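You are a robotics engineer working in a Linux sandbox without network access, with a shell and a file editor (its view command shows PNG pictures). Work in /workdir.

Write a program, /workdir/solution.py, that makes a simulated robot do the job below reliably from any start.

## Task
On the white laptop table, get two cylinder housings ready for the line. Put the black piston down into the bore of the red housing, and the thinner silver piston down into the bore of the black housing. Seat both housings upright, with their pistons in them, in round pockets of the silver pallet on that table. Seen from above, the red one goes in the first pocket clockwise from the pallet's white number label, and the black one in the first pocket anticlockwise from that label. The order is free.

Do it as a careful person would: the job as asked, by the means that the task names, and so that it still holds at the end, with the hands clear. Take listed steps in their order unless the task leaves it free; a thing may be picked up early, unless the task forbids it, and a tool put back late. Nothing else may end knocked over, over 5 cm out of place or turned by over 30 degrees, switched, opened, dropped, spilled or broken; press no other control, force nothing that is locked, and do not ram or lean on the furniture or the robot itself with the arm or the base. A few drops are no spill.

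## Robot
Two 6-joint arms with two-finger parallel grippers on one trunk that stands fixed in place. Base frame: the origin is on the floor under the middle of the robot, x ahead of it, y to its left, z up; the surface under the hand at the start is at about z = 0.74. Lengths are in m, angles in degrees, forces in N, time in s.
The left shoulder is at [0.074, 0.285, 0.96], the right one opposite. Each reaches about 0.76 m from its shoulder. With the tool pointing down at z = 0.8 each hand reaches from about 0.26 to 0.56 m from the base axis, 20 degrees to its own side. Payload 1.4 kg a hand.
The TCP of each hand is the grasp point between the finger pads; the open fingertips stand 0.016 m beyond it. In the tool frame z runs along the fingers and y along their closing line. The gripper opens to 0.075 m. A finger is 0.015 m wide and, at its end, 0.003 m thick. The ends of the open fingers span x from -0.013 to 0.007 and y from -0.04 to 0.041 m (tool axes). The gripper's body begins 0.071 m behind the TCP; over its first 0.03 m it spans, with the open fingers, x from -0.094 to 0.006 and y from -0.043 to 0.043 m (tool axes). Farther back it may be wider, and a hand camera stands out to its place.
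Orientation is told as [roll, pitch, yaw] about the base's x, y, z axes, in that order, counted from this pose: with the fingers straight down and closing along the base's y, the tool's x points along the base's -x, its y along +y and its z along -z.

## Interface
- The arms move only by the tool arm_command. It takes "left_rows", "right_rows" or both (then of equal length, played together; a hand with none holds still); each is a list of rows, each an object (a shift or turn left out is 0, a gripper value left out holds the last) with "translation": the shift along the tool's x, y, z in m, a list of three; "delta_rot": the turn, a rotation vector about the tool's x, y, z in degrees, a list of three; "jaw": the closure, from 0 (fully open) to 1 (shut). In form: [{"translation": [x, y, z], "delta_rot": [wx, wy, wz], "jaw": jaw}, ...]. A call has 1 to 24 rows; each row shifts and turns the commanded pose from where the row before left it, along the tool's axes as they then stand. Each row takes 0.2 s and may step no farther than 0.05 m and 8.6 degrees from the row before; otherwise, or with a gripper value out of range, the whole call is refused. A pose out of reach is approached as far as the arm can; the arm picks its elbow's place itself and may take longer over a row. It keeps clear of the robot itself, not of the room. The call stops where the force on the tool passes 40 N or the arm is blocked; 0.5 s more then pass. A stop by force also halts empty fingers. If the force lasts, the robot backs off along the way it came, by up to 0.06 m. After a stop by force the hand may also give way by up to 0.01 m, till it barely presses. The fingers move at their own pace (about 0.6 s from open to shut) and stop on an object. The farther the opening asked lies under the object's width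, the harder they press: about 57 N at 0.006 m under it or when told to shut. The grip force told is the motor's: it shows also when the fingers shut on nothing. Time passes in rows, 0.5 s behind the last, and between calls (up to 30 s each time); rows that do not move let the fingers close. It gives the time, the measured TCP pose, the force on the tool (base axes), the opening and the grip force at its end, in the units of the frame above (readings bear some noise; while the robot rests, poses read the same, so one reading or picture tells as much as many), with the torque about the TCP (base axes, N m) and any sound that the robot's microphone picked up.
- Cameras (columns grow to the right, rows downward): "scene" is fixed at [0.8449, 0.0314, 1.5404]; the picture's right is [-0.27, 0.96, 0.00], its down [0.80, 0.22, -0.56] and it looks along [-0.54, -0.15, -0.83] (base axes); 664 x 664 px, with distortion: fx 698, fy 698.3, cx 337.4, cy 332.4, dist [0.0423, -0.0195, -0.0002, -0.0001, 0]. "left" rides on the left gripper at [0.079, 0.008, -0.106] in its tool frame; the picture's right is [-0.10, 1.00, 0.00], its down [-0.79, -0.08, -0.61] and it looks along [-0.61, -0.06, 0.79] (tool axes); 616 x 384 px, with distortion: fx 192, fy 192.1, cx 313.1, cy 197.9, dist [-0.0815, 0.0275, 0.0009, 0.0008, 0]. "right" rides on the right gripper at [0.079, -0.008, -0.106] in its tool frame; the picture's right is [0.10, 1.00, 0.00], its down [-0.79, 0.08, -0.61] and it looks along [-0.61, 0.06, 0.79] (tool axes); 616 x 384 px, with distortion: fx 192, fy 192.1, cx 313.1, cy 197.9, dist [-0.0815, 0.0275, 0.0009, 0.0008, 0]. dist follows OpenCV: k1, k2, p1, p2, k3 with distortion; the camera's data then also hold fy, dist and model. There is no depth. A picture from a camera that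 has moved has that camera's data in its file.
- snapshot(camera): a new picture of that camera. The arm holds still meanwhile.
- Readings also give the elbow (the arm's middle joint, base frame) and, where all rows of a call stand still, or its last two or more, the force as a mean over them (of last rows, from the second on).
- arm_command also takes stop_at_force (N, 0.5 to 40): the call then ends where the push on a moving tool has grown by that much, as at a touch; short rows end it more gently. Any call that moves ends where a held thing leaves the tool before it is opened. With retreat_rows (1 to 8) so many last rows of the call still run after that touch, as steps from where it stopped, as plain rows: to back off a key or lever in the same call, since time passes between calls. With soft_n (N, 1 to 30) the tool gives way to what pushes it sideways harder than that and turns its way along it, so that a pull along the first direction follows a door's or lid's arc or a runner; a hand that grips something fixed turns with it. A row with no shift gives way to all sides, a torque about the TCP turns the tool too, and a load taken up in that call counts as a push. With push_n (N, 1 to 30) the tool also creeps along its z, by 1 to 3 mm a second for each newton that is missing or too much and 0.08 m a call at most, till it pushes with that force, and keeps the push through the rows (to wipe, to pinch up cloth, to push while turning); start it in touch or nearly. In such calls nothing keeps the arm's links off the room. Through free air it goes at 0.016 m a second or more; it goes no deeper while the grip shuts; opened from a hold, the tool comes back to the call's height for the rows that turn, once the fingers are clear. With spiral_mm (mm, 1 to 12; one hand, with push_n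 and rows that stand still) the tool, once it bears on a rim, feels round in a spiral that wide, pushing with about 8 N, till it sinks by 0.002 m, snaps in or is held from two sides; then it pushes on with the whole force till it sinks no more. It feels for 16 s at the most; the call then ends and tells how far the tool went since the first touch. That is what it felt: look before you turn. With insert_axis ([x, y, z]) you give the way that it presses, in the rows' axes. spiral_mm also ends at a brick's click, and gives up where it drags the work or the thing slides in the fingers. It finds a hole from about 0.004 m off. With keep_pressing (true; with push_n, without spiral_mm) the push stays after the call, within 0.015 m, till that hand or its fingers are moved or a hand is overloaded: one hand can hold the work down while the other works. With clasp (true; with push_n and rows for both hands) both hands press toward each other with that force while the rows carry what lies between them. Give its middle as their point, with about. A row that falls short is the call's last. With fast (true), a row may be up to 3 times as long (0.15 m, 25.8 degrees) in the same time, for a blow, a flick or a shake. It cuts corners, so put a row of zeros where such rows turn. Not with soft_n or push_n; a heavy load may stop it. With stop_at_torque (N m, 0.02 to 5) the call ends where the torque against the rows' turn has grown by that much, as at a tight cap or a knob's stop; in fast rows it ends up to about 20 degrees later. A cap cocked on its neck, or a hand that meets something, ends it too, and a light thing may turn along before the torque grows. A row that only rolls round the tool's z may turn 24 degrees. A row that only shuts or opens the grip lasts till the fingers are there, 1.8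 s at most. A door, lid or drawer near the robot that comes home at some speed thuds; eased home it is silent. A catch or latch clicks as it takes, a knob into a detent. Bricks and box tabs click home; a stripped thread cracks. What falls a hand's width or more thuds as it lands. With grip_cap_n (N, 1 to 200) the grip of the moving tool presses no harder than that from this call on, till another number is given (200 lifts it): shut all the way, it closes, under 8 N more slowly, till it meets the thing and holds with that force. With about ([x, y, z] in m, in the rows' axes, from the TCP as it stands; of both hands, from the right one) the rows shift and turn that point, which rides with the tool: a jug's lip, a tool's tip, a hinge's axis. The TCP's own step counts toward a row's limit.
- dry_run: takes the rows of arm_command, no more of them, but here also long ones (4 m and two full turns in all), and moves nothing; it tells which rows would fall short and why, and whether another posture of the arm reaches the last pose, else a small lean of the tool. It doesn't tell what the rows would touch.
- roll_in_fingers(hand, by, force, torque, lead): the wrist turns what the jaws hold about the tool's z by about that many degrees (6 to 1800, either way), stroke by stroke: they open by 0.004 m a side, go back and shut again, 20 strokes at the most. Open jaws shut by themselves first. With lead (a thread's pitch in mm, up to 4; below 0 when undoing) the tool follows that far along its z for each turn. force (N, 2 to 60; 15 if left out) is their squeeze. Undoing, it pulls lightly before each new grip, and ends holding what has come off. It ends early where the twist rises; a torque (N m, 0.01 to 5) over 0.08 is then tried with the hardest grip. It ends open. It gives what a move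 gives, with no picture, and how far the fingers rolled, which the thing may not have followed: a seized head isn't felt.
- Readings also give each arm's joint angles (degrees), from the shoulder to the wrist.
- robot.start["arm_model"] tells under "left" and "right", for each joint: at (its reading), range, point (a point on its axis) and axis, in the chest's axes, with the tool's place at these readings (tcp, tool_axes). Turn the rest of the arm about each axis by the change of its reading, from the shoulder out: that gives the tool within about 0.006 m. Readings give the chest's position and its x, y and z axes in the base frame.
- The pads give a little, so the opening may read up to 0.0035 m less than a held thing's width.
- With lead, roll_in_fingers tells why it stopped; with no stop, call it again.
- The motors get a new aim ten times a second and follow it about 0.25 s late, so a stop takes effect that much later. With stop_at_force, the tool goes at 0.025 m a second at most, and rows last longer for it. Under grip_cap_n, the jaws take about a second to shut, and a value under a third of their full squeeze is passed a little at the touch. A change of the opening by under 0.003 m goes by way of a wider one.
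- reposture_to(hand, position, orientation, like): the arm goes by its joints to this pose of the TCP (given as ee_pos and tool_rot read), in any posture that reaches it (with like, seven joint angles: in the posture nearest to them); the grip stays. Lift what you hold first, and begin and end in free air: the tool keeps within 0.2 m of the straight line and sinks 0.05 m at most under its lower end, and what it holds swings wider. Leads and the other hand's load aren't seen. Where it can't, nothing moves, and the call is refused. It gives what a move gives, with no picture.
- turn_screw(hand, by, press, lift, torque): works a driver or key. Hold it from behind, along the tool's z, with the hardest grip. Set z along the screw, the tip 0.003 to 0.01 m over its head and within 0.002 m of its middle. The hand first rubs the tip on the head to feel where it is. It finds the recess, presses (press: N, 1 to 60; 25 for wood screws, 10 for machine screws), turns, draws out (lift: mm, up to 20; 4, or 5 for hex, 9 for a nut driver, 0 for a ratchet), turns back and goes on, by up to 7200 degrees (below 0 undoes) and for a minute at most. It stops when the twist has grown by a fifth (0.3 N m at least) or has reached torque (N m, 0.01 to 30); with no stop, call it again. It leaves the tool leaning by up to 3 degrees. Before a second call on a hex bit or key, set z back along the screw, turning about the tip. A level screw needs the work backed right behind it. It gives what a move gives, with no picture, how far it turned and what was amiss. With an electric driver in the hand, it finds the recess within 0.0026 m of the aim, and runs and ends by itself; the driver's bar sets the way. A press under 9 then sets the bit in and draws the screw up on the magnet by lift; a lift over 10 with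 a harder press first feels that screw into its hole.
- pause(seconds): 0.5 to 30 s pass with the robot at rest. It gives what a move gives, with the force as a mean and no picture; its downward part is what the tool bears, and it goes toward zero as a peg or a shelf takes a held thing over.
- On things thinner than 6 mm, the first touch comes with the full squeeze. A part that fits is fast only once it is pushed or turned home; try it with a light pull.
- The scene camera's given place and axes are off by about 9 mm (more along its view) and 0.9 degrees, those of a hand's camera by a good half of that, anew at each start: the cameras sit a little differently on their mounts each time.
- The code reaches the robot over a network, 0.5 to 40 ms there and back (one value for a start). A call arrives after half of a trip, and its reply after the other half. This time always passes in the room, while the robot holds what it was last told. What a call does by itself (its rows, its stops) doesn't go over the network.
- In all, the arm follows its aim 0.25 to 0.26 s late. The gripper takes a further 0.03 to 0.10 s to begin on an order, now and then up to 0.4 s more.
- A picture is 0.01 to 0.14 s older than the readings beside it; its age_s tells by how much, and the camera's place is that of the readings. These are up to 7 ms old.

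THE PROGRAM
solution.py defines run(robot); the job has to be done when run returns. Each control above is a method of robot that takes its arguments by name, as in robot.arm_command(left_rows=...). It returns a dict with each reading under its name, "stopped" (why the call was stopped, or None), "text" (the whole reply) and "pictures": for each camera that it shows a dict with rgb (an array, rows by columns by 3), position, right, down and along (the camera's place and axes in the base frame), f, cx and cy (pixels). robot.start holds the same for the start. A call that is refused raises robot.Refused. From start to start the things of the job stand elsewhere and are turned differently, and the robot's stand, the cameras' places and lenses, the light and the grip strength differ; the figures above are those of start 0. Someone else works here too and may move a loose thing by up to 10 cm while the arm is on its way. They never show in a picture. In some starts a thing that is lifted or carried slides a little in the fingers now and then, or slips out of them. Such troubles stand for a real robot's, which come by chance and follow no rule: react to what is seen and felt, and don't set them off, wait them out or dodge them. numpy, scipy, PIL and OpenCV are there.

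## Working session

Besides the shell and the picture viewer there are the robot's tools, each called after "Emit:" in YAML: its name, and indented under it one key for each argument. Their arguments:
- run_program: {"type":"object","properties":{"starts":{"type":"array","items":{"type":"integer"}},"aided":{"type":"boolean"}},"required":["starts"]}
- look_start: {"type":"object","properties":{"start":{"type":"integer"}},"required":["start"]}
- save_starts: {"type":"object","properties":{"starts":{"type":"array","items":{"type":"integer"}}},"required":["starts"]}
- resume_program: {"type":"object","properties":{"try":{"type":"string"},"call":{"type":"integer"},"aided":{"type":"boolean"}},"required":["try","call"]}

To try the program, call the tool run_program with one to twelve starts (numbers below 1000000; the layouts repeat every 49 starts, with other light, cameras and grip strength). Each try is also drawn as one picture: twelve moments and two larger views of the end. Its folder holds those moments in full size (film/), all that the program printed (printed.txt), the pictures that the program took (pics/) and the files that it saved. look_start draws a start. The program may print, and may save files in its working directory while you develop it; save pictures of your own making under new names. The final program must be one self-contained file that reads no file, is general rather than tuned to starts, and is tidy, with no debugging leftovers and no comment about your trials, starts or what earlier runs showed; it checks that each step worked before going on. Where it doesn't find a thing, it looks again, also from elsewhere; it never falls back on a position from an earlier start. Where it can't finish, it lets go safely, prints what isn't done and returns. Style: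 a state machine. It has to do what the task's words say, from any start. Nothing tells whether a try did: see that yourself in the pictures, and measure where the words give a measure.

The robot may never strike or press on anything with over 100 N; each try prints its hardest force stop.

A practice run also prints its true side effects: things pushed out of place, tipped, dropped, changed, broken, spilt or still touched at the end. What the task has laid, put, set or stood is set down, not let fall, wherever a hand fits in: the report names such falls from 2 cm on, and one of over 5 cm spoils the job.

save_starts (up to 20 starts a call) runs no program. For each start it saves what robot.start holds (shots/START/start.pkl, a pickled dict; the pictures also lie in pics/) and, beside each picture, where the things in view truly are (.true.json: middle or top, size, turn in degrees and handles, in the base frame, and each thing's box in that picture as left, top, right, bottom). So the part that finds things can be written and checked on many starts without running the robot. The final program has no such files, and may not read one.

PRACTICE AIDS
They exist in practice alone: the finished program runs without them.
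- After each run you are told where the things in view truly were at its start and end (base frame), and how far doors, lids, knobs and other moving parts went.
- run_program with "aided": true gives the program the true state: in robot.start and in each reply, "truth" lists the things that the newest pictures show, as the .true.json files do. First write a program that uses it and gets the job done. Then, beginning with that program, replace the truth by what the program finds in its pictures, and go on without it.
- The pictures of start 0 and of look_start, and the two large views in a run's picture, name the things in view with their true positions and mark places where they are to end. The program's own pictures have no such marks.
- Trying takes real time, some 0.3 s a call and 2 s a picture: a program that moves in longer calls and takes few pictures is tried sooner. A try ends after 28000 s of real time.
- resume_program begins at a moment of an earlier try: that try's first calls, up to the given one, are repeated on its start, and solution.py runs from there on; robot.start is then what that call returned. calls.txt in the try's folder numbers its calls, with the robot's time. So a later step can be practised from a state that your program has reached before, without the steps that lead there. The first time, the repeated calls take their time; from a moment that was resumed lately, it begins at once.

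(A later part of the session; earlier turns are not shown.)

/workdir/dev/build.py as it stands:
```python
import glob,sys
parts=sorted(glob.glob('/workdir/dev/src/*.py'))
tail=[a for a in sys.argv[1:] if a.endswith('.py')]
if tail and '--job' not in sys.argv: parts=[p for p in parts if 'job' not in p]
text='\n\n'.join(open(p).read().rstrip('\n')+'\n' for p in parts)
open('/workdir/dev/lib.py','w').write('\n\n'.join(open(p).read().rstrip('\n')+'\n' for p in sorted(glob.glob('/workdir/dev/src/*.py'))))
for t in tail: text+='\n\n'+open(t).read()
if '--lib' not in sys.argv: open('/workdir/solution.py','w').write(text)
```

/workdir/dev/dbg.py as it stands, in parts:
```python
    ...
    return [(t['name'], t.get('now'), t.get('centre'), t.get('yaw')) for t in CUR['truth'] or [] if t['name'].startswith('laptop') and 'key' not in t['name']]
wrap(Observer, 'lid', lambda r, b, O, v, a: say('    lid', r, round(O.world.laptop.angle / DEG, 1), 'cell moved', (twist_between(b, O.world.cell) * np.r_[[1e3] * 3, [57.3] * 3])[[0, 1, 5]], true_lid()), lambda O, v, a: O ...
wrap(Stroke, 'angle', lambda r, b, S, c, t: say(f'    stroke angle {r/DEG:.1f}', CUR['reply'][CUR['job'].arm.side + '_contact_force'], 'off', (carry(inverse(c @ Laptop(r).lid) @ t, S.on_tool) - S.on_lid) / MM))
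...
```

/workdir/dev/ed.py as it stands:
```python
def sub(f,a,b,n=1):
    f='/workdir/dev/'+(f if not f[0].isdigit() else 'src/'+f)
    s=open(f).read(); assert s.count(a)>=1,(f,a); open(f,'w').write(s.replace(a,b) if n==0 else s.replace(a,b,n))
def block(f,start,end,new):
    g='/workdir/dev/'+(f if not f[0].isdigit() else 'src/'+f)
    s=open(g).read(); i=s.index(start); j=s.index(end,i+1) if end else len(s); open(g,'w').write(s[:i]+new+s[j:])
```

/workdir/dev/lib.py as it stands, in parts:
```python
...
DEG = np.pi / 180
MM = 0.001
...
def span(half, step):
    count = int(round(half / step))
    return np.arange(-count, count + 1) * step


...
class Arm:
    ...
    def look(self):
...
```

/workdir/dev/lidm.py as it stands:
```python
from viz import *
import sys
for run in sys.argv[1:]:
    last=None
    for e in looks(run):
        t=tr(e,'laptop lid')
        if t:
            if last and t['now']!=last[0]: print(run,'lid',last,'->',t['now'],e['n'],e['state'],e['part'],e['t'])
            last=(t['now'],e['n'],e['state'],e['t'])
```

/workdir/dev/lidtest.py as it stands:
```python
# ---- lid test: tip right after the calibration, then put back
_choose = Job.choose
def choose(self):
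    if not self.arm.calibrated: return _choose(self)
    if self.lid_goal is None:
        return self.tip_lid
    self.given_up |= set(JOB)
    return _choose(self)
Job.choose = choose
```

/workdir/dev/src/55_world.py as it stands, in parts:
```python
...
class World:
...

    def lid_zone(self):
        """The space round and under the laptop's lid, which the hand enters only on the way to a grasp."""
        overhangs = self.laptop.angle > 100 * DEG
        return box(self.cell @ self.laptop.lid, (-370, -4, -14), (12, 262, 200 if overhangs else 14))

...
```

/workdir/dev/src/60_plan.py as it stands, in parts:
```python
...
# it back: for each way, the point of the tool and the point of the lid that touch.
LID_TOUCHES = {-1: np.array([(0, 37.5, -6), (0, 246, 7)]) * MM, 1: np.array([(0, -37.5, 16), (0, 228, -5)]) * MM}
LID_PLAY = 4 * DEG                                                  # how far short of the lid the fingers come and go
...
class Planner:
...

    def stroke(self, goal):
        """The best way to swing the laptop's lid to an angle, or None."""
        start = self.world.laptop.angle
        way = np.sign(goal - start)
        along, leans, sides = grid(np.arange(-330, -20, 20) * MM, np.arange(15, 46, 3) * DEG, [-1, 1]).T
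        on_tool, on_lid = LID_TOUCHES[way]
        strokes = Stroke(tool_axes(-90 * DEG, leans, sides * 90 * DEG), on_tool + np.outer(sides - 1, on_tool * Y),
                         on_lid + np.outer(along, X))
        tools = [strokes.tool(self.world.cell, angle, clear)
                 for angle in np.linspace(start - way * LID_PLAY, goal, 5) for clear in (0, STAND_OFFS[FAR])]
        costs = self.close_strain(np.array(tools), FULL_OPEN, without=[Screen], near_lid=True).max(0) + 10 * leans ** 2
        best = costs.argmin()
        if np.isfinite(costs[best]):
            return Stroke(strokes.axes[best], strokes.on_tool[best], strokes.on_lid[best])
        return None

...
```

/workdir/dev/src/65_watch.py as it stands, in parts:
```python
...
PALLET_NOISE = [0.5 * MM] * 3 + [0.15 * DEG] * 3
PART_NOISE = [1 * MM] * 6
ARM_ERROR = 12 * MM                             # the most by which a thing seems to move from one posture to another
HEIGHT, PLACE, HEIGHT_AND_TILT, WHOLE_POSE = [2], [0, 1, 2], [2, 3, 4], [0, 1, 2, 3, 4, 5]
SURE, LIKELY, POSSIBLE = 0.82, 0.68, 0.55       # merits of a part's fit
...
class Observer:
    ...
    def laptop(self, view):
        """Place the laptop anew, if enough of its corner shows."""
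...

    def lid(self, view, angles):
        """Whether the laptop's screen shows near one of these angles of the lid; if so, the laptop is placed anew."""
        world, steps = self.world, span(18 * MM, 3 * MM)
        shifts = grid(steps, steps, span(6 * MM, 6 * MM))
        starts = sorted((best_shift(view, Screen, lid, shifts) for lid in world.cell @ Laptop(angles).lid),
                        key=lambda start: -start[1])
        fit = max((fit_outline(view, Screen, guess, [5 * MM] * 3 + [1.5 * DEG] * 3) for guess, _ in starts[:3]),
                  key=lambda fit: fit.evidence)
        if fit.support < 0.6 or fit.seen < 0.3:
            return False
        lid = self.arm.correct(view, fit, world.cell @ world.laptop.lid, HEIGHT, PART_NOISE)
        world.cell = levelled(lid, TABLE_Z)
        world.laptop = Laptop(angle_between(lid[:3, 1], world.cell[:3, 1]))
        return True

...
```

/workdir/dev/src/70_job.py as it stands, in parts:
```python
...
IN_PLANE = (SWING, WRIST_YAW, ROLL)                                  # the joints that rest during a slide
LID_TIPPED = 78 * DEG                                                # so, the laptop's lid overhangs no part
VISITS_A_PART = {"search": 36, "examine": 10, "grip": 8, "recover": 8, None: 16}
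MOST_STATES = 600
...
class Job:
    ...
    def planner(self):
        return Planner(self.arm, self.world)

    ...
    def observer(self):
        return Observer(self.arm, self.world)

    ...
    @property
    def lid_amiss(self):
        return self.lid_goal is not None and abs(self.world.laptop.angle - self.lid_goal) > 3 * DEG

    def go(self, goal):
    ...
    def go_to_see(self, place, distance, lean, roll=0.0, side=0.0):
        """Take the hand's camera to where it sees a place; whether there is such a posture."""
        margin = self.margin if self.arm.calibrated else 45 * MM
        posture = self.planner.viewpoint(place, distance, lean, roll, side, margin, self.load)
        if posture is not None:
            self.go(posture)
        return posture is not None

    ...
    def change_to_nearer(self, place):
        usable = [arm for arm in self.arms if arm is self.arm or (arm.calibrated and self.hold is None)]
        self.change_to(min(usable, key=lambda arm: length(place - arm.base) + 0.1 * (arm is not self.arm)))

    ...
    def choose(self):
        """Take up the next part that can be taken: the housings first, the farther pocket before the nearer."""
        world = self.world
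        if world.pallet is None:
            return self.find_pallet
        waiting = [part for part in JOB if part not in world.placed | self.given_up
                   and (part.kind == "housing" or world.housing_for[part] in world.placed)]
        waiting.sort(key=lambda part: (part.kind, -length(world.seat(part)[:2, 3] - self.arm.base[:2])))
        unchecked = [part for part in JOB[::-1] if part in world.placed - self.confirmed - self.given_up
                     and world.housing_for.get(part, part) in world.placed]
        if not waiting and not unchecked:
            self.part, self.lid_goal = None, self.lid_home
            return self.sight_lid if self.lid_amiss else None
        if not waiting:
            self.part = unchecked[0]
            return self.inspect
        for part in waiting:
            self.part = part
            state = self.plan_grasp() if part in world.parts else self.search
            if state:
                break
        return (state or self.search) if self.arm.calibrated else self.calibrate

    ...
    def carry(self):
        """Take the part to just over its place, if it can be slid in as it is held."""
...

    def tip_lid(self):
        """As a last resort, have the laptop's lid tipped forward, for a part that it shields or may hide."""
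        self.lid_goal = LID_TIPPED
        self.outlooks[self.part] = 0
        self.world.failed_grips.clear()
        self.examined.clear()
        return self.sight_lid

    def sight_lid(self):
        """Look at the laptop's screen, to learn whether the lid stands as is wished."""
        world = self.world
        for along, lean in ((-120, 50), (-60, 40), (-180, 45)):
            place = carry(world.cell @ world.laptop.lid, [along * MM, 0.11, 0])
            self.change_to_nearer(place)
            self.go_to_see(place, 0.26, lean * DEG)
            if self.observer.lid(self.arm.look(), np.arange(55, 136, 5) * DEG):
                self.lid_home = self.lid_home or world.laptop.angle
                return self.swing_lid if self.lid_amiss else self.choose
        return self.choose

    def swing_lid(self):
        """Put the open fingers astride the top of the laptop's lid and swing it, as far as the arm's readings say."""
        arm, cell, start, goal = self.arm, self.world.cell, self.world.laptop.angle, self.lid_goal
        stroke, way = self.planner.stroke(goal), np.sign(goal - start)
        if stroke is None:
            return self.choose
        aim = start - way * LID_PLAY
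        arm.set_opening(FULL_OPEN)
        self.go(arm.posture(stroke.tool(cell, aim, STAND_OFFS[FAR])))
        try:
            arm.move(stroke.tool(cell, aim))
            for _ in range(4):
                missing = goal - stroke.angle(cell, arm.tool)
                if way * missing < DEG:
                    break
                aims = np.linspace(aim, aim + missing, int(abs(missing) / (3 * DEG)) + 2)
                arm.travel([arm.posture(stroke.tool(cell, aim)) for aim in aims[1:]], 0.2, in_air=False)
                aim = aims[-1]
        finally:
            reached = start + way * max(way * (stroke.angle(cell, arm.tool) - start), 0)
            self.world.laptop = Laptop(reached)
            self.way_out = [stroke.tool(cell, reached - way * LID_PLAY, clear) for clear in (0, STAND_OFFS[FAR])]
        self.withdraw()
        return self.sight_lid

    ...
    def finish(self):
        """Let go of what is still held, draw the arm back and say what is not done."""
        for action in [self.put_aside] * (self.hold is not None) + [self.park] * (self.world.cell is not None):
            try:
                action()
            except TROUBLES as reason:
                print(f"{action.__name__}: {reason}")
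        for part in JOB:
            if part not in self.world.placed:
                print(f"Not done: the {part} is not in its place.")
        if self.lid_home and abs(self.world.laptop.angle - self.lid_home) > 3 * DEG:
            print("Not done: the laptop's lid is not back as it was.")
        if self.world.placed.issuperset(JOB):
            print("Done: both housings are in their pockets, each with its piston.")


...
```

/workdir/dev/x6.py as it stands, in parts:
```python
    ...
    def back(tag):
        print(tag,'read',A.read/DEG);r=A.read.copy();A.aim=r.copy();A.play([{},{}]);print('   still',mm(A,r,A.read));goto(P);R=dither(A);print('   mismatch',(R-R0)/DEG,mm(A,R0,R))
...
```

View /workdir/runs/029_start5/film.png

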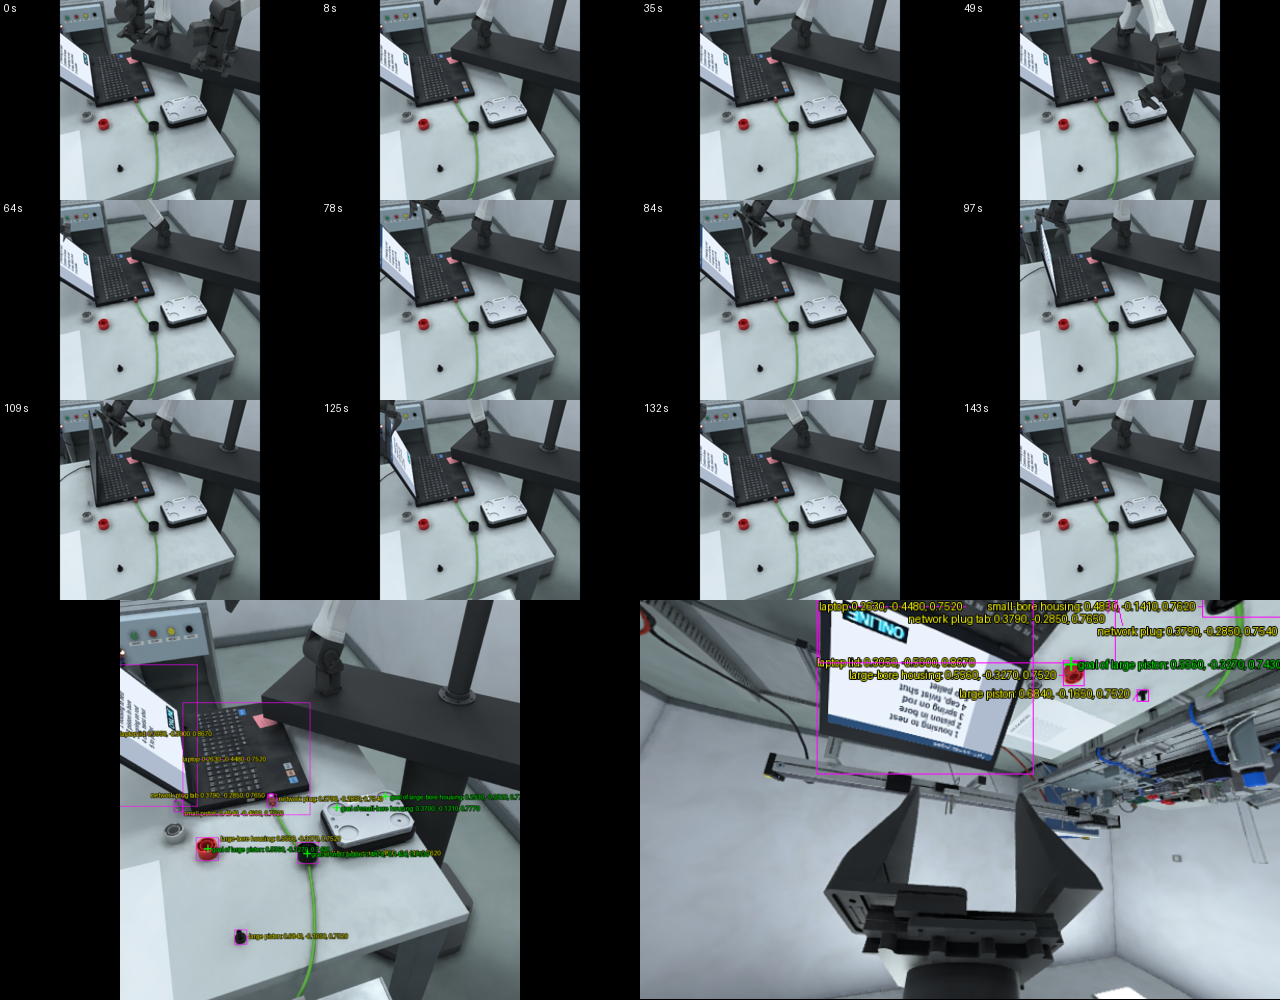

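```bash
cd /workdir/dev; cat > /tmp/e.py <<'EOF'
from ed import *
f='70_job.py'
sub(f,'''    def lid_amiss(self):
        return self.lid_goal is not None and abs(self.world.laptop.angle - self.lid_goal) > 3 * DEG
''','''    def lid_to_swing(self):
        """Whether the laptop's lid is not as it is wished, and there are tries left."""
        amiss = self.lid_goal is not None and abs(self.world.laptop.angle - self.lid_goal) > LID_TOLERANCE
        return amiss and self.visits["sight_lid", self.part] < 6
''')
sub(f,'''            self.part, self.lid_goal = None, self.lid_home
            return self.sight_lid if self.lid_amiss else None
        if not waiting:
            self.part = unchecked[0]
            return self.inspect
''','''            self.part, self.lid_goal = None, self.lid_home
        if self.lid_to_swing:
            return self.sight_lid
        if not waiting:
            self.part = unchecked[0] if unchecked else None
            return self.inspect if unchecked else None
''')
block(f,'    def tip_lid(self):','    def swing_lid(self):','''    def tip_lid(self):
        """For a part that the laptop's lid shields or may hide: have the lid tipped forward, if it can be put back."""
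        self.change_to_nearer(self.world.screen_at(0.12))
        angle = self.world.laptop.angle
        both_ways = self.planner.stroke(angle, LID_TIPPED) and self.planner.stroke(LID_TIPPED, angle)
        self.lid_goal = LID_TIPPED if both_ways else angle
        self.outlooks[self.part] = 0
        self.world.failed_grips.clear()
        self.examined.clear()
        return self.choose

    def sight_lid(self):
        """Look at the laptop's screen, to learn whether the lid stands as is wished."""
        self.change_to_nearer(self.world.screen_at(0.12))
        for along, lean in ((0.12, 50), (0.06, 40), (0.18, 45)):
            self.go_to_see(self.world.screen_at(along), 0.26, lean * DEG)
            if self.observer.lid(self.arm.look()):
                self.lid_home = self.lid_home or self.world.laptop.angle
                return self.swing_lid if self.lid_to_swing else self.choose
        return self.choose

''')
sub(f,"self.planner.stroke(goal), np.sign","self.planner.stroke(start, goal), np.sign")
sub(f,"self.lid_home) > 3 * DEG:","self.lid_home) > LID_TOLERANCE:")
sub(f,'''LID_TIPPED = 78 * DEG                                                # so, the laptop's lid overhangs no part
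VISITS_A_PART = {"search": 36,''','''LID_TIPPED, LID_TOLERANCE = 78 * DEG, 4 * DEG                        # tipped so, the laptop's lid overhangs no part
VISITS_A_PART = {"choose": 24, "search": 36,''')
f='60_plan.py'
sub(f,'''    def stroke(self, goal):
        """The best way to swing the laptop's lid to an angle, or None."""
        start = self.world.laptop.angle
''','''    def stroke(self, start, goal):
        """The best way to swing the laptop's lid from one angle to another, or None."""
''')
sub(f,"(0, 37.5, -6), (0, 246, 7)","(0, 37.5, -14), (0, 245, 7)")
f='55_world.py'
sub(f,'''    def lid_zone(self):''','''    def screen_at(self, along):
        """The place half way up the laptop's screen that is so far from its near side."""
        return carry(self.cell @ self.laptop.lid, [-along, 0.11, 0])

    def lid_zone(self):''')
f='65_watch.py'
sub(f,'''    def lid(self, view, angles):
        """Whether the laptop's screen shows near one of these angles of the lid; if so, the laptop is placed anew."""
        world, steps = self.world, span(18 * MM, 3 * MM)
''','''    def lid(self, view):
        """Whether the laptop's screen shows; if so, the laptop is placed anew, with the angle of its lid."""
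        world, steps, angles = self.world, span(18 * MM, 3 * MM), np.arange(55, 136, 5) * DEG
''')
sub(f,"world.cell @ world.laptop.lid, HEIGHT, PART_NOISE)","world.cell @ world.laptop.lid, PLACE, LAPTOP_NOISE)")
sub(f,'''PART_NOISE = [1 * MM] * 6
''','''PART_NOISE = [1 * MM] * 6
LAPTOP_NOISE = [5 * MM] * 2 + [1 * MM] * 4
''')
EOF
PYTHONPATH=.:$PYTHONPATH python /tmp/e.py; sed -i "s/wrap(Observer, 'lid', lambda r, b, O, v, a:/wrap(Observer, 'lid', lambda r, b, O, v:/; s/true_lid()), lambda O, v, a: O.world.cell)/true_lid()[:1]), lambda O, v: O.world.cell)/" dbg.py; python build.py dbg.py --job; python lint.py | grep -v attrs; cat ed.py
```

```text
undefined set()
unused ['__str__']
lines 2360 long 0
def sub(f,a,b,n=1):
    f='/workdir/dev/'+(f if not f[0].isdigit() else 'src/'+f)
    s=open(f).read(); assert s.count(a)>=1,(f,a); open(f,'w').write(s.replace(a,b) if n==0 else s.replace(a,b,n))
def block(f,start,end,new):
    g='/workdir/dev/'+(f if not f[0].isdigit() else 'src/'+f)
    s=open(g).read(); i=s.index(start); j=s.index(end,i+1) if end else len(s); open(g,'w').write(s[:i]+new+s[j:])
```

Emit:
run_program:
  starts: [5,164,152,17]
  aided: true

```text
start 5: the program ran to its end; ended at 451 s after 196 calls; force stops 0; side effects: none; picture: runs/030_start5/film.png
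truly, at the start (base frame, m): large piston middle [0.684, -0.165, 0.752], turned -119.0 degrees; housing red top [0.556, -0.327, 0.743], turned -42.0 degrees; small piston middle [0.484, -0.46, 0.752], turned 76.0 degrees; housing black top [0.487, -0.14, 0.753], turned 62.0 degrees; large-bore housing middle [0.556, -0.327, 0.752], turned -52.0 degrees; fourth pocket of pallet 04 top [0.293, -0.052, 0.777], turned -136.0 degrees; small-bore housing middle [0.485, -0.141, 0.762], turned 153.0 degrees; second pocket of pallet 04 top [0.37, -0.131, 0.777], turned -136.0 degrees; carrier pallet middle [0.356, -0.068, 0.76], turned -136.0 degrees; network plug tab middle [0.379, -0.285, 0.765], turned to -0.0 degrees (shut 0.0, open 18.0); network plug middle [0.379, -0.285, 0.754], turned -137.0 degrees; laptop middle [0.263, -0.448, 0.752], turned -137.0 degrees; laptop lid middle [0.394, -0.588, 0.869], turned to 125.2 degrees (shut 0.0, open 135.0); network lead middle [0.549, -0.12, 0.746]; large-bore housing middle [0.552, -0.41, 0.752], turned 135.0 degrees
truly, at the end (base frame, m): large piston middle [0.293, -0.053, 0.792], turned -78.0 degrees; housing red top [0.293, -0.052, 0.78], turned 19.0 degrees; small piston middle [0.37, -0.13, 0.792], turned 49.0 degrees; housing black top [0.37, -0.13, 0.78], turned 38.0 degrees; large-bore housing middle [0.293, -0.052, 0.789], turned 9.0 degrees; fourth pocket of pallet 04 top [0.293, -0.052, 0.777], turned -136.0 degrees; small-bore housing middle [0.37, -0.13, 0.789], turned 132.0 degrees; second pocket of pallet 04 top [0.37, -0.131, 0.777], turned -136.0 degrees; laptop lid middle [0.397, -0.592, 0.865], turned to 127.8 degrees (shut 0.0, open 135.0); laptop middle [0.263, -0.448, 0.752], turned -137.0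 degrees; network plug tab middle [0.379, -0.285, 0.765], turned to -0.0 degrees (shut 0.0, open 18.0); network plug middle [0.379, -0.285, 0.754], turned -137.0 degrees
truly, parts that move: network plug tab turns from 0 (shut) to 18 (open) degrees: -0 at the start, -0 to -0 on the way, -0 at the end; laptop lid turns from 0 (shut) to 135 (open) degrees: 125.2 at the start, 79.6 to 127.8 on the way, 127.8 at the end; air pressure knob turns from 0 (shut) to 240 (open) degrees: 180 at the start, 180 to 180 on the way, 180 at the end
Done: both housings are in their pockets, each with its piston.

start 164: the program ran to its end; ended at 541 s after 230 calls; force stops 0; side effects: none; picture: runs/030_start164/film.png
truly, at the start (base frame, m): large piston middle [0.618, -0.303, 0.752], turned 169.0 degrees; housing red top [0.524, -0.284, 0.743], turned 147.0 degrees; small piston middle [0.477, -0.419, 0.752], turned -40.0 degrees; housing black top [0.464, -0.256, 0.743], turned -4.0 degrees; large-bore housing middle [0.524, -0.284, 0.752], turned 137.0 degrees; fourth pocket of pallet 04 top [0.343, -0.027, 0.777], turned -93.0 degrees; small-bore housing middle [0.464, -0.256, 0.752], turned 90.0 degrees; second pocket of pallet 04 top [0.453, -0.033, 0.777], turned -93.0 degrees; carrier pallet middle [0.4, 0.004, 0.76], turned -93.0 degrees; network plug tab middle [0.344, -0.25, 0.765], turned to -0.0 degrees (shut 0.0, open 18.0); network plug middle [0.344, -0.25, 0.754], turned -137.0 degrees; laptop middle [0.228, -0.413, 0.752], turned -137.0 degrees; laptop lid middle [0.358, -0.553, 0.869], turned to 125.1 degrees (shut 0.0, open 135.0); network lead middle [0.514, -0.081, 0.745]; large-bore housing middle [0.516, -0.375, 0.752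], turned 135.0 degrees
truly, at the end (base frame, m): large piston middle [0.342, -0.028, 0.792], turned -155.0 degrees; housing red top [0.342, -0.028, 0.78], turned -168.0 degrees; small piston middle [0.453, -0.033, 0.792], turned -31.0 degrees; housing black top [0.453, -0.033, 0.78], turned 25.0 degrees; large-bore housing middle [0.342, -0.028, 0.789], turned -178.0 degrees; fourth pocket of pallet 04 top [0.343, -0.027, 0.777], turned -93.0 degrees; small-bore housing middle [0.453, -0.033, 0.789], turned 119.0 degrees; second pocket of pallet 04 top [0.454, -0.032, 0.777], turned -93.0 degrees; laptop lid middle [0.359, -0.553, 0.868], turned to 125.4 degrees (shut 0.0, open 135.0); laptop middle [0.228, -0.413, 0.752], turned -137.0 degrees; network plug tab middle [0.344, -0.25, 0.765], turned to -0.0 degrees (shut 0.0, open 18.0); network plug middle [0.344, -0.25, 0.754], turned -137.0 degrees
truly, parts that move: network plug tab turns from 0 (shut) to 18 (open) degrees: -0 at the start, -0 to -0 on the way, -0 at the end; laptop lid turns from 0 (shut) to 135 (open) degrees: 125.1 at the start, 79.6 to 125.4 on the way, 125.4 at the end; air pressure knob turns from 0 (shut) to 240 (open) degrees: 180 at the start, 180 to 180 on the way, 180 at the end
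Done: both housings are in their pockets, each with its piston.

start 152: the program ran to its end; ended at 527 s after 285 calls; force stops 0; side effects: laptop lid was changed; laptop lid is still touched; picture: runs/030_start152/film.png
truly, at the start (base frame, m): large piston middle [0.684, -0.165, 0.752], turned -119.0 degrees; housing red top [0.556, -0.327, 0.743], turned -42.0 degrees; small piston middle [0.484, -0.46, 0.752], turned 76.0 degrees; housing black top [0.487, -0.14, 0.753], turned 62.0 degrees; large-bore housing middle [0.556, -0.327, 0.752], turned -52.0 degrees; fourth pocket of pallet 04 top [0.293, -0.052, 0.777], turned -136.0 degrees; small-bore housing middle [0.485, -0.141, 0.762], turned 153.0 degrees; second pocket of pallet 04 top [0.37, -0.131, 0.777], turned -136.0 degrees; network plug tab middle [0.379, -0.285, 0.765], turned to -0.0 degrees (shut 0.0, open 18.0); network plug middle [0.379, -0.285, 0.754], turned -137.0 degrees; carrier pallet middle [0.356, -0.068, 0.76], turned -136.0 degrees; laptop middle [0.263, -0.448, 0.752], turned -137.0 degrees; laptop lid middle [0.394, -0.588, 0.869], turned to 125.2 degrees (shut 0.0, open 135.0); large-bore housing middle [0.552, -0.41, 0.752], turned 135.0 degrees; network lead middle [0.549, -0.12, 0.746]
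truly, at the end (base frame, m): large piston middle [0.293, -0.052, 0.792], turned -47.0 degrees; housing red top [0.293, -0.052, 0.78], turned 23.0 degrees; small piston middle [0.371, -0.131, 0.792], turned 147.0 degrees; housing black top [0.371, -0.131, 0.78], turned 31.0 degrees; large-bore housing middle [0.293, -0.052, 0.789], turned 13.0 degrees; fourth pocket of pallet 04 top [0.293, -0.052, 0.777], turned -136.0 degrees; small-bore housing middle [0.371, -0.131, 0.789], turned 125.0 degrees; second pocket of pallet 04 top [0.371, -0.131, 0.777], turned -136.0 degrees; laptop lid middle [0.268, -0.453, 0.82], turned to 23.5 degrees (shut 0.0, open 135.0); laptop middle [0.263, -0.448, 0.752], turned -137.0 degrees; network plug tab middle [0.379, -0.285, 0.765], turned to -0.0 degrees (shut 0.0, open 18.0); network plug middle [0.379, -0.285, 0.754], turned -137.0 degrees; charging plug middle [0.27, -0.632, 0.752], turned -137.0 degrees
truly, parts that move: network plug tab turns from 0 (shut) to 18 (open) degrees: -0 at the start, -0 to -0 on the way, -0 at the end; laptop lid turns from 0 (shut) to 135 (open) degrees: 125.2 at the start, 23.3 to 126 on the way, 23.5 at the end; air pressure knob turns from 0 (shut) to 240 (open) degrees: 180 at the start, 180 to 180 on the way, 180 at the end
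carry: no clear way
carry: no clear way
carry: no clear way
carry: no clear way
carry: no clear way
carry: no clear way
carry: no clear way
carry: no clear way
carry: no clear way
put_aside: no clear way
carry: no clear way
carry: no clear way
carry: no clear way
carry: no clear way
carry: no clear way
carry: no clear way
carry: no clear way
carry: no clear way
carry: no clear way
carry: no clear way
carry: no clear way
carry: no clear way
carry: no clear way
carry: no clear way
carry: no clear way
carry: no clear way
Not done: the laptop's lid is not back as it was.
Done: both housings are in their pockets, each with its piston.

start 17: the program ran to its end; ended at 347 s after 154 calls; force stops 0; side effects: none; picture: runs/030_start17/film.png
truly, at the start (base frame, m): large piston middle [0.618, -0.303, 0.752], turned 169.0 degrees; housing red top [0.524, -0.284, 0.743], turned 147.0 degrees; small piston middle [0.477, -0.419, 0.752], turned -40.0 degrees; housing black top [0.464, -0.256, 0.743], turned -4.0 degrees; large-bore housing middle [0.524, -0.284, 0.752], turned 137.0 degrees; fourth pocket of pallet 04 top [0.343, -0.027, 0.777], turned -93.0 degrees; small-bore housing middle [0.464, -0.256, 0.752], turned 90.0 degrees; second pocket of pallet 04 top [0.453, -0.033, 0.777], turned -93.0 degrees; laptop lid middle [0.358, -0.553, 0.869], turned to 125.1 degrees (shut 0.0, open 135.0); laptop middle [0.228, -0.413, 0.752], turned -137.0 degrees; carrier pallet middle [0.4, 0.004, 0.76], turned -93.0 degrees; network plug tab middle [0.344, -0.25, 0.765], turned to -0.0 degrees (shut 0.0, open 18.0); network plug middle [0.344, -0.25, 0.754], turned -137.0 degrees; charging plug middle [0.235, -0.597, 0.752], turned -137.0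 degrees; large-bore housing middle [0.516, -0.375, 0.752], turned 135.0 degrees; network lead middle [0.514, -0.081, 0.745]
truly, at the end (base frame, m): large piston middle [0.344, -0.028, 0.792], turned -145.0 degrees; housing red top [0.344, -0.028, 0.78], turned -171.0 degrees; small piston middle [0.456, -0.03, 0.792], turned -127.0 degrees; housing black top [0.456, -0.03, 0.78], turned 21.0 degrees; large-bore housing middle [0.344, -0.028, 0.789], turned 179.0 degrees; fourth pocket of pallet 04 top [0.345, -0.027, 0.777], turned -92.0 degrees; small-bore housing middle [0.456, -0.03, 0.789], turned 115.0 degrees; second pocket of pallet 04 top [0.456, -0.031, 0.777], turned -92.0 degrees; laptop lid middle [0.358, -0.553, 0.869], turned to 125.1 degrees (shut 0.0, open 135.0); laptop middle [0.228, -0.413, 0.752], turned -137.0 degrees; network plug tab middle [0.344, -0.25, 0.765], turned to -0.0 degrees (shut 0.0, open 18.0); network plug middle [0.344, -0.25, 0.754], turned -137.0 degrees; charging plug middle [0.235, -0.597, 0.752], turned -137.0 degrees
truly, parts that move: laptop lid turns from 0 (shut) to 135 (open) degrees: 125.1 at the start, 125.1 to 125.1 on the way, 125.1 at the end; network plug tab turns from 0 (shut) to 18 (open) degrees: -0 at the start, -0 to -0 on the way, -0 at the end; air pressure knob turns from 0 (shut) to 240 (open) degrees: 180 at the start, 180 to 180 on the way, 180 at the end
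Done: both housings are in their pockets, each with its piston.
```

```bash
cd /workdir/dev; python lidm.py 030_start152; awk '/tip_lid/{f=1} f' ../runs/030_start152/log.txt | grep -vE "^      fit|look" | cut -c1-200 | sed -E "s/offs.*//" | head -70; echo ...; grep -nE "sight_lid|swing_lid|    lid " ../runs/030_start152/log.txt | cut -c1-200 | tail -20
```

```text
030_start152 lid (125.2, 0, 'survey', 8.2) -> 125.3 11 approach red housing 96.9
030_start152 lid (125.3, 29, 'sight_lid', 265.8) -> 81.1 30 sight_lid silver piston 297.2
030_start152 lid (81.1, 35, 'lift', 332.7) -> 23.4 36 align silver piston 401.6
030_start152 lid (23.4, 37, 'align', 404.1) -> 23.5 38 inspect silver piston 422.4
 252.0 c97 tip_lid silver piston r w55.9 q[ 37.   0. 117.  83.  -1. -59.] cpu123
 252.0 c97 choose silver piston r w55.9 q[ 37.   0. 117.  83.  -1. -59.] cpu123
 252.0 c97 sight_lid silver piston r w55.9 q[ 37.   0. 117.  83.  -1. -59.] cpu123
    correct sup 0.62 ev 69 dev [3.3 7.1 4.9] 
    lid True 125.0 cell moved [ 0.9 -1.7 -0.7] [('laptop lid', 125.3, [0.394, -0.589, 0.868], None)]
 265.8 c100 swing_lid silver piston r w55.9 q[-29. -15. 136.   9.   1.   3.] cpu124
    stroke angle 128.3 [-1.5, 1.6, 2.9] off [-0.6  2.4  0.1]
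    stroke angle 83.2 [5.2, -5.7, 4.7] off [-0.7 17.4  0.5]
    stroke angle 78.4 [4.3, -2.8, 4.2] off [-1.1 18.   0.5]
    stroke angle 78.4 [4.3, -2.8, 4.2] off [-1.1 18.   0.5]
 290.0 c110 sight_lid silver piston r w75.0 q[-54. -21. 116.  56.  -4.  87.] cpu125
    correct sup 0.68 ev 91 dev [0.9 0.7 2.3] 
    lid True 79.8 cell moved [ 0.3 -0.6  0.7] [('laptop lid', 81.1, [0.333, -0.523, 0.891], None)]
 297.2 c113 choose silver piston r w75.0 q[-26. -31. 137.  29.   2.   5.] cpu126
 297.2 c113 search silver piston r w75.0 q[-26. -31. 137.  29.   2.   5.] cpu126
      search silver piston floor 0.740 merit 0.65 sup 0.49 [ 489.5 -453.6  739.4] 2
      search silver piston floor 0.781 merit 0.50 sup 0.36 [314.7  -6.2 781.1] 0
    discover silver piston True [ 490.4 -453.5  740. ] 0
 300.8 c115 choose silver piston r w75.0 q[-30. -25.  95.  69.   0.   0.] cpu136
 300.8 c115 approach silver piston r w75.0 q[-30. -25.  95.  69.   0.   0.] cpu139
    grasp cost 1.3 lean 20 skew 8 far [ 6.4 -5.4 59.4] at [ 490.4 -453.5  740. ] tilt 0
    correct sup 0.45 ev 22 dev [1.3] 
    part True moved [-6.  -2.3  0. ] tilt 0
    correct sup 0.42 ev 20 dev [0.9] 
    part True moved [1.3 0.9 0. ] tilt 0
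    correct sup 0.37 ev 15 dev [-0.6] 
    part True moved [-1.1 -0.8  0. ] tilt 0
 327.6 c124 grip silver piston r w24.0 q[-25.  57.  69.  56. -23. -71.] cpu141
    grasp error (tool) [0.9 0.  1.8]
 330.4 c127 lift silver piston r w7.2 q[-25.  57.  69.  57. -23. -71.] cpu141
    hold [ 5.1  0.2 28.1] lean 20.8 change [-1.3  0.2 -0.8] 0.9   
 332.7 c130 carry silver piston r w7.2 q[-25.  54.  59.  69. -23. -71.] cpu141
    PRINT carry: no clear way
 332.7 c130 recover silver piston r w7.2 q[-25.  54.  59.  69. -23. -71.] cpu141
    anchored None
    anchored None
 335.2 c133 carry silver piston r w7.2 q[-25.  54.  60.  68. -23. -71.] cpu141
    PRINT carry: no clear way
 335.2 c133 recover silver piston r w7.2 q[-25.  54.  60.  68. -23. -71.] cpu141
    anchored None
    anchored None
 337.9 c136 carry silver piston r w7.2 q[-25.  53.  59.  71. -23. -72.] cpu141
    PRINT carry: no clear way
 337.9 c136 recover silver piston r w7.2 q[-25.  53.  59.  71. -23. -72.] cpu141
    anchored None
    anchored None
 340.8 c139 carry silver piston r w7.2 q[-25.  52.  57.  74. -23. -72.] cpu141
    PRINT carry: no clear way
 340.8 c139 recover silver piston r w7.2 q[-25.  52.  57.  74. -23. -72.] cpu142
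    anchored None
    anchored None
 343.1 c142 carry silver piston r w7.2 q[-25.  52.  59.  73. -23. -72.] cpu142
    PRINT carry: no clear way
 343.1 c142 recover silver piston r w7.2 q[-25.  52.  59.  73. -23. -72.] cpu142
    anchored None
    anchored None
 345.5 c145 carry silver piston r w7.2 q[-25.  52.  61.  72. -23. -73.] cpu142
    PRINT carry: no clear way
 345.5 c145 recover silver piston r w7.2 q[-25.  52.  61.  72. -23. -73.] cpu142
    anchored None
    anchored None
 348.2 c148 carry silver piston r w7.2 q[-24.  51.  59.  75. -23. -73.] cpu142
    PRINT carry: no clear way
 348.2 c148 recover silver piston r w7.2 q[-24.  51.  59.  75. -23. -73.] cpu142
    anchored None
    anchored None
 351.0 c151 carry silver piston r w7.2 q[-24.  50.  58.  78. -23. -73.] cpu142
    PRINT carry: no clear way
 351.0 c151 recover silver piston r w7.2 q[-24.  50.  58.  78. -23. -73.] cpu142
    anchored None
...
433: 482.5 c254 sight_lid None r w12.3 q[-21. -28. 135.  33.  20.  25.] cpu167
435:    lid False 79.8 cell moved [0. 0. 0.] [('laptop lid', 23.5, [0.268, -0.453, 0.82], None)]
437:    lid False 79.8 cell moved [0. 0. 0.] [('laptop lid', 23.5, [0.268, -0.453, 0.82], None)]
439:    lid False 79.8 cell moved [0. 0. 0.] [('laptop lid', 23.5, [0.268, -0.453, 0.82], None)]
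441: 491.3 c260 sight_lid None r w12.3 q[-21. -28. 135.  33.  20.  25.] cpu170
443:    lid False 79.8 cell moved [0. 0. 0.] [('laptop lid', 23.5, [0.268, -0.453, 0.82], None)]
445:    lid False 79.8 cell moved [0. 0. 0.] [('laptop lid', 23.5, [0.268, -0.453, 0.82], None)]
447:    lid False 79.8 cell moved [0. 0. 0.] [('laptop lid', 23.5, [0.268, -0.453, 0.82], None)]
449: 499.3 c266 sight_lid None r w12.3 q[-21. -28. 134.  33.  21.  26.] cpu173
451:    lid False 79.8 cell moved [0. 0. 0.] [('laptop lid', 23.5, [0.268, -0.453, 0.82], None)]
453:    lid False 79.8 cell moved [0. 0. 0.] [('laptop lid', 23.5, [0.268, -0.453, 0.82], None)]
455:    lid False 79.8 cell moved [0. 0. 0.] [('laptop lid', 23.5, [0.268, -0.453, 0.82], None)]
457: 507.8 c272 sight_lid None r w12.3 q[-21. -28. 134.  33.  21.  26.] cpu175
459:    lid False 79.8 cell moved [0. 0. 0.] [('laptop lid', 23.5, [0.268, -0.453, 0.82], None)]
461:    lid False 79.8 cell moved [0. 0. 0.] [('laptop lid', 23.5, [0.268, -0.453, 0.82], None)]
463:    lid False 79.8 cell moved [0. 0. 0.] [('laptop lid', 23.5, [0.268, -0.453, 0.82], None)]
465: 515.5 c278 sight_lid None r w12.3 q[-21. -28. 134.  33.  21.  26.] cpu178
467:    lid False 79.8 cell moved [0. 0. 0.] [('laptop lid', 23.5, [0.268, -0.453, 0.82], None)]
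469:    lid False 79.8 cell moved [0. 0. 0.] [('laptop lid', 23.5, [0.268, -0.453, 0.82], None)]
471:    lid False 79.8 cell moved [0. 0. 0.] [('laptop lid', 23.5, [0.268, -0.453, 0.82], None)]
```

View /workdir/runs/030_start152/film.png

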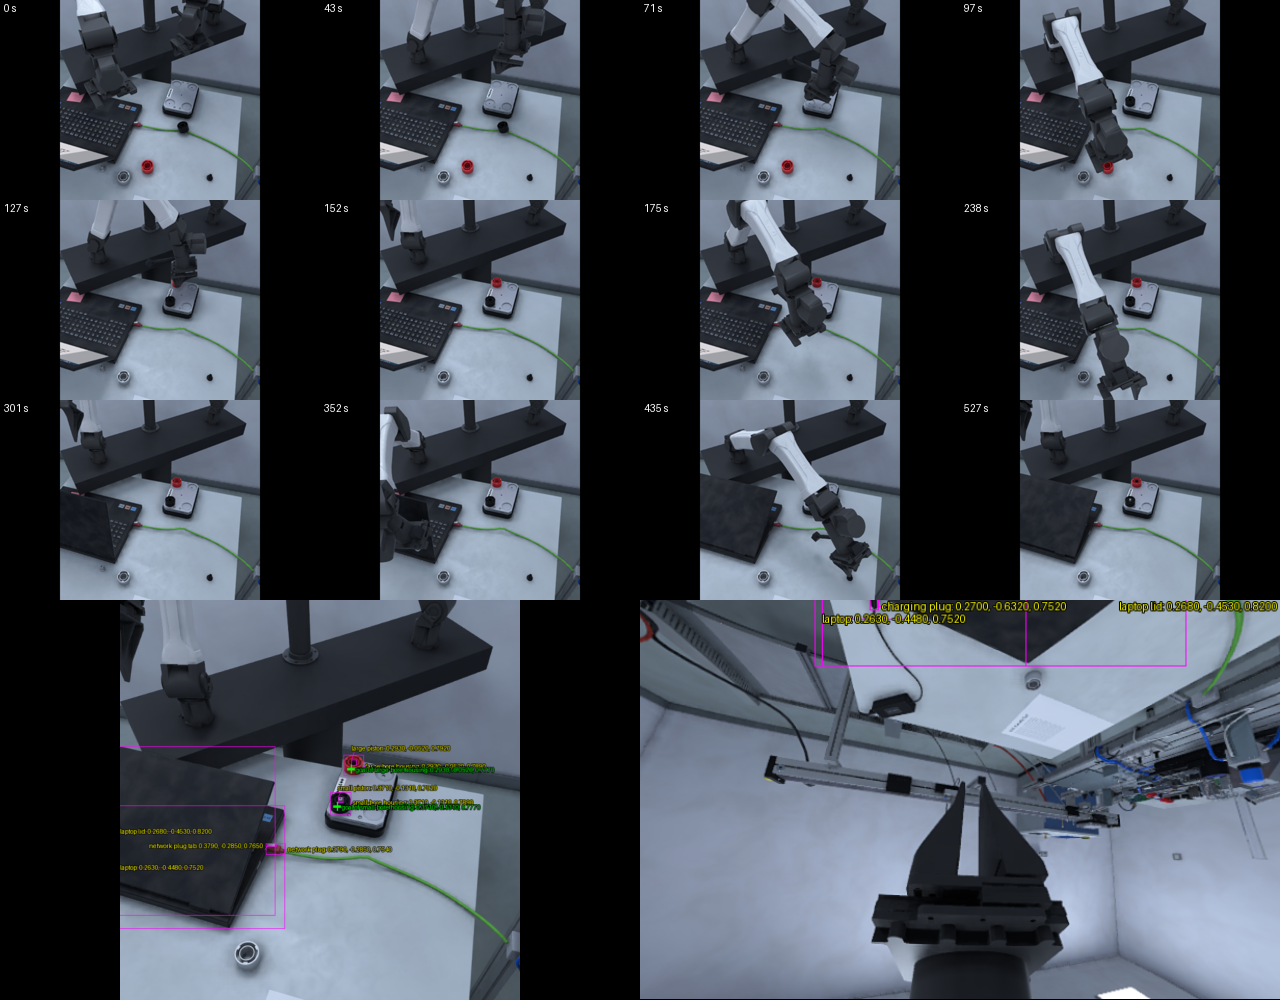

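```bash
cd /workdir/dev; python build.py --lib; grep -E "^ *[0-9.]+ c[0-9]+ (carry|put_aside|align|choose|give)" ../runs/030_start152/log.txt | awk '$1>330 && $1<425' | cut -c1-100; cat src/10_kinematics.py | sed -n 1,77p
```

```text
 332.7 c130 carry silver piston r w7.2 q[-25.  54.  59.  69. -23. -71.] cpu141
 335.2 c133 carry silver piston r w7.2 q[-25.  54.  60.  68. -23. -71.] cpu141
 337.9 c136 carry silver piston r w7.2 q[-25.  53.  59.  71. -23. -72.] cpu141
 340.8 c139 carry silver piston r w7.2 q[-25.  52.  57.  74. -23. -72.] cpu141
 343.1 c142 carry silver piston r w7.2 q[-25.  52.  59.  73. -23. -72.] cpu142
 345.5 c145 carry silver piston r w7.2 q[-25.  52.  61.  72. -23. -73.] cpu142
 348.2 c148 carry silver piston r w7.2 q[-24.  51.  59.  75. -23. -73.] cpu142
 351.0 c151 carry silver piston r w7.2 q[-24.  50.  58.  78. -23. -73.] cpu142
 353.8 c154 carry silver piston r w7.2 q[-24.  50.  54.  82. -24. -73.] cpu142
 353.8 c154 give_up silver piston r w7.2 q[-24.  50.  54.  82. -24. -73.] cpu142
 353.8 c154 put_aside silver piston r w7.2 q[-24.  50.  54.  82. -24. -73.] cpu142
 356.2 c157 carry silver piston r w7.2 q[-24.  50.  56.  81. -24. -73.] cpu143
 359.0 c160 carry silver piston r w7.2 q[-24.  50.  52.  85. -24. -74.] cpu143
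 361.3 c163 carry silver piston r w7.2 q[-24.  50.  52.  86. -24. -74.] cpu143
 363.7 c166 carry silver piston r w7.2 q[-24.  50.  52.  86. -24. -74.] cpu143
 366.1 c169 carry silver piston r w7.2 q[-24.  49.  52.  85. -24. -74.] cpu143
 368.4 c172 carry silver piston r w7.2 q[-24.  49.  52.  85. -24. -74.] cpu144
 370.8 c175 carry silver piston r w7.2 q[-24.  50.  52.  85. -24. -74.] cpu144
 373.1 c178 carry silver piston r w7.2 q[-24.  50.  52.  85. -24. -74.] cpu144
 375.6 c181 carry silver piston r w7.2 q[-24.  50.  52.  85. -24. -74.] cpu144
 377.9 c184 carry silver piston r w7.2 q[-24.  50.  52.  85. -24. -74.] cpu145
 380.2 c187 carry silver piston r w7.2 q[-24.  50.  52.  85. -24. -74.] cpu145
 382.5 c190 carry silver piston r w7.2 q[-24.  50.  52.  85. -24. -74.] cpu145
 384.9 c193 carry silver piston r w7.2 q[-24.  50.  52.  85. -24. -74.] cpu145
 387.2 c196 carry silver piston r w7.2 q[-24.  49.  52.  85. -24. -74.] cpu145
 389.6 c199 carry silver piston r w7.2 q[-24.  50.  54.  85. -24. -74.] cpu146
 392.0 c202 carry silver piston r w7.2 q[-24.  49.  56.  84. -24. -74.] cpu146
 394.4 c205 carry silver piston r w7.2 q[-24.  49.  56.  84. -24. -74.] cpu146
 401.6 c207 align silver piston r w7.3 q[ 24.  40.  80.  77. -22. -82.] cpu146
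 422.4 c220 choose silver piston r w12.7 q[ 30.  17. 116.  28.  -1.   3.] cpu152
# ---------------------------------------------------------------- kinematics
# Joints are counted as on the right arm: swing, shoulder, elbow, wrist pitch, wrist yaw, roll.

SHOULDER_OUT, SHOULDER_Z = 0.02, 0.96
UPPER_ARM = 0.264
FOREARM = np.array([0.245, 0.0, 0.06])
WRIST_LINK = 0.074
TCP_FROM_WRIST = np.array([0.044, 0.0, 0.1663])
TOOL_AT_HOME = turn(90 * DEG * Y)
TOOL_DOWN = np.diag([-1.0, 1.0, -1.0])
JOINT_LOW = np.array([-140, -85, 28, -86, -80, -116]) * DEG
JOINT_HIGH = np.array([140, 115, 170, 86, 80, 116]) * DEG
# The last stretch before each limit, and the cost of using it up. A straight elbow is weak along the arm.
JOINT_ZONE = np.array([15, 15, 32, 18, 15, 15]) * DEG
JOINT_COST = np.array([3, 3, 6, 3, 3, 2])


def turns(axis, angles):
    """Rotation matrices about a coordinate axis, for any array of angles."""
    skew = np.cross(np.eye(3), axis)
    angles = np.asarray(angles)[..., None, None]
    return np.eye(3) + np.sin(angles) * skew + (1 - np.cos(angles)) * (skew @ skew)


def link_frames(base, joints):
    """(origin, axes) of the six joints and of the tool; joints may be an array of postures."""
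    swing, shoulder, elbow, pitch, yaw, roll = np.moveaxis(joints, -1, 0)
    steps = [(np.zeros(3), Z, swing), (SHOULDER_OUT * X, Y, shoulder), (UPPER_ARM * Z, Y, elbow - 90 * DEG),
             (FOREARM, Y, pitch), (WRIST_LINK * X, -Z, yaw), (np.zeros(3), X, roll)]
    origin, axes, links = base, np.eye(3), []
    for offset, axis, angle in steps:
        origin = origin + axes @ offset
        axes = axes @ turns(axis, angle)
        links.append((origin, axes))
    axes = axes @ TOOL_AT_HOME
    return links + [(origin + axes @ TCP_FROM_WRIST, axes)]


def tool_pose(base, joints):
    return frame(*link_frames(base, joints)[-1])


def jacobian(base, joints, point):
    """Shift and turn of a point that rides with the tool, per unit turn of each joint."""
    links = link_frames(base, joints)
    axes = [rotation @ axis for (_, rotation), axis in zip(links, (Z, Y, Y, Y, -Z, X))]
    return np.array([np.r_[np.cross(axis, point - origin), axis] for (origin, _), axis in zip(links, axes)]).T


def solve_joints(base, poses, stretch=False):
    """Elbow-up joint angles for a tool pose or an array of them; where the arm is too short, nan or stretched out."""
    rotation = poses[..., :3, :3]
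    wrist = poses[..., :3, 3] - rotation @ TCP_FROM_WRIST - base
    swing = np.arctan2(wrist[..., 1], wrist[..., 0])
    rest = turns(Z, -swing) @ rotation @ TOOL_AT_HOME.T
    slope = np.arctan2(-rest[..., 2, 0], rest[..., 0, 0])
    yaw = -np.arcsin(np.clip(rest[..., 1, 0], -1, 1))
    roll = np.arctan2(-rest[..., 1, 2], rest[..., 1, 1])
    out = length(wrist[..., :2]) - SHOULDER_OUT - WRIST_LINK * np.cos(slope)
    up = wrist[..., 2] + WRIST_LINK * np.sin(slope)
    forearm = length(FOREARM)
    cosine = (out ** 2 + up ** 2 - UPPER_ARM ** 2 - forearm ** 2) / (2 * UPPER_ARM * forearm)
    bend = np.arccos(np.clip(cosine, -1, 1) if stretch else np.where(np.abs(cosine) <= 1, cosine, np.nan))
    shoulder = np.arctan2(out, up) - np.arctan2(forearm * np.sin(bend), UPPER_ARM + forearm * np.cos(bend))
    elbow = bend + np.arctan2(FOREARM[2], FOREARM[0])
    return np.stack([swing, shoulder, elbow, slope - shoulder - elbow + 90 * DEG, yaw, roll], -1)


def joint_strain(joints):
    """Cost of a posture for coming near the joints' limits; infinite where it is out of reach."""
    room = np.nan_to_num(np.minimum(joints - JOINT_LOW, JOINT_HIGH - joints), nan=-1.0)
    return np.where(room.min(-1) > 0, (1 - room / JOINT_ZONE).clip(0) ** 2 @ JOINT_COST, np.inf)


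def tool_axes(azimuth, lean, roll):
    """Tool pointing down, rolled about its fingers, then leant so that they point toward `azimuth`."""
    return turns(Z, azimuth) @ turns(Y, -np.asarray(lean)) @ TOOL_DOWN @ turns(Z, roll)
```

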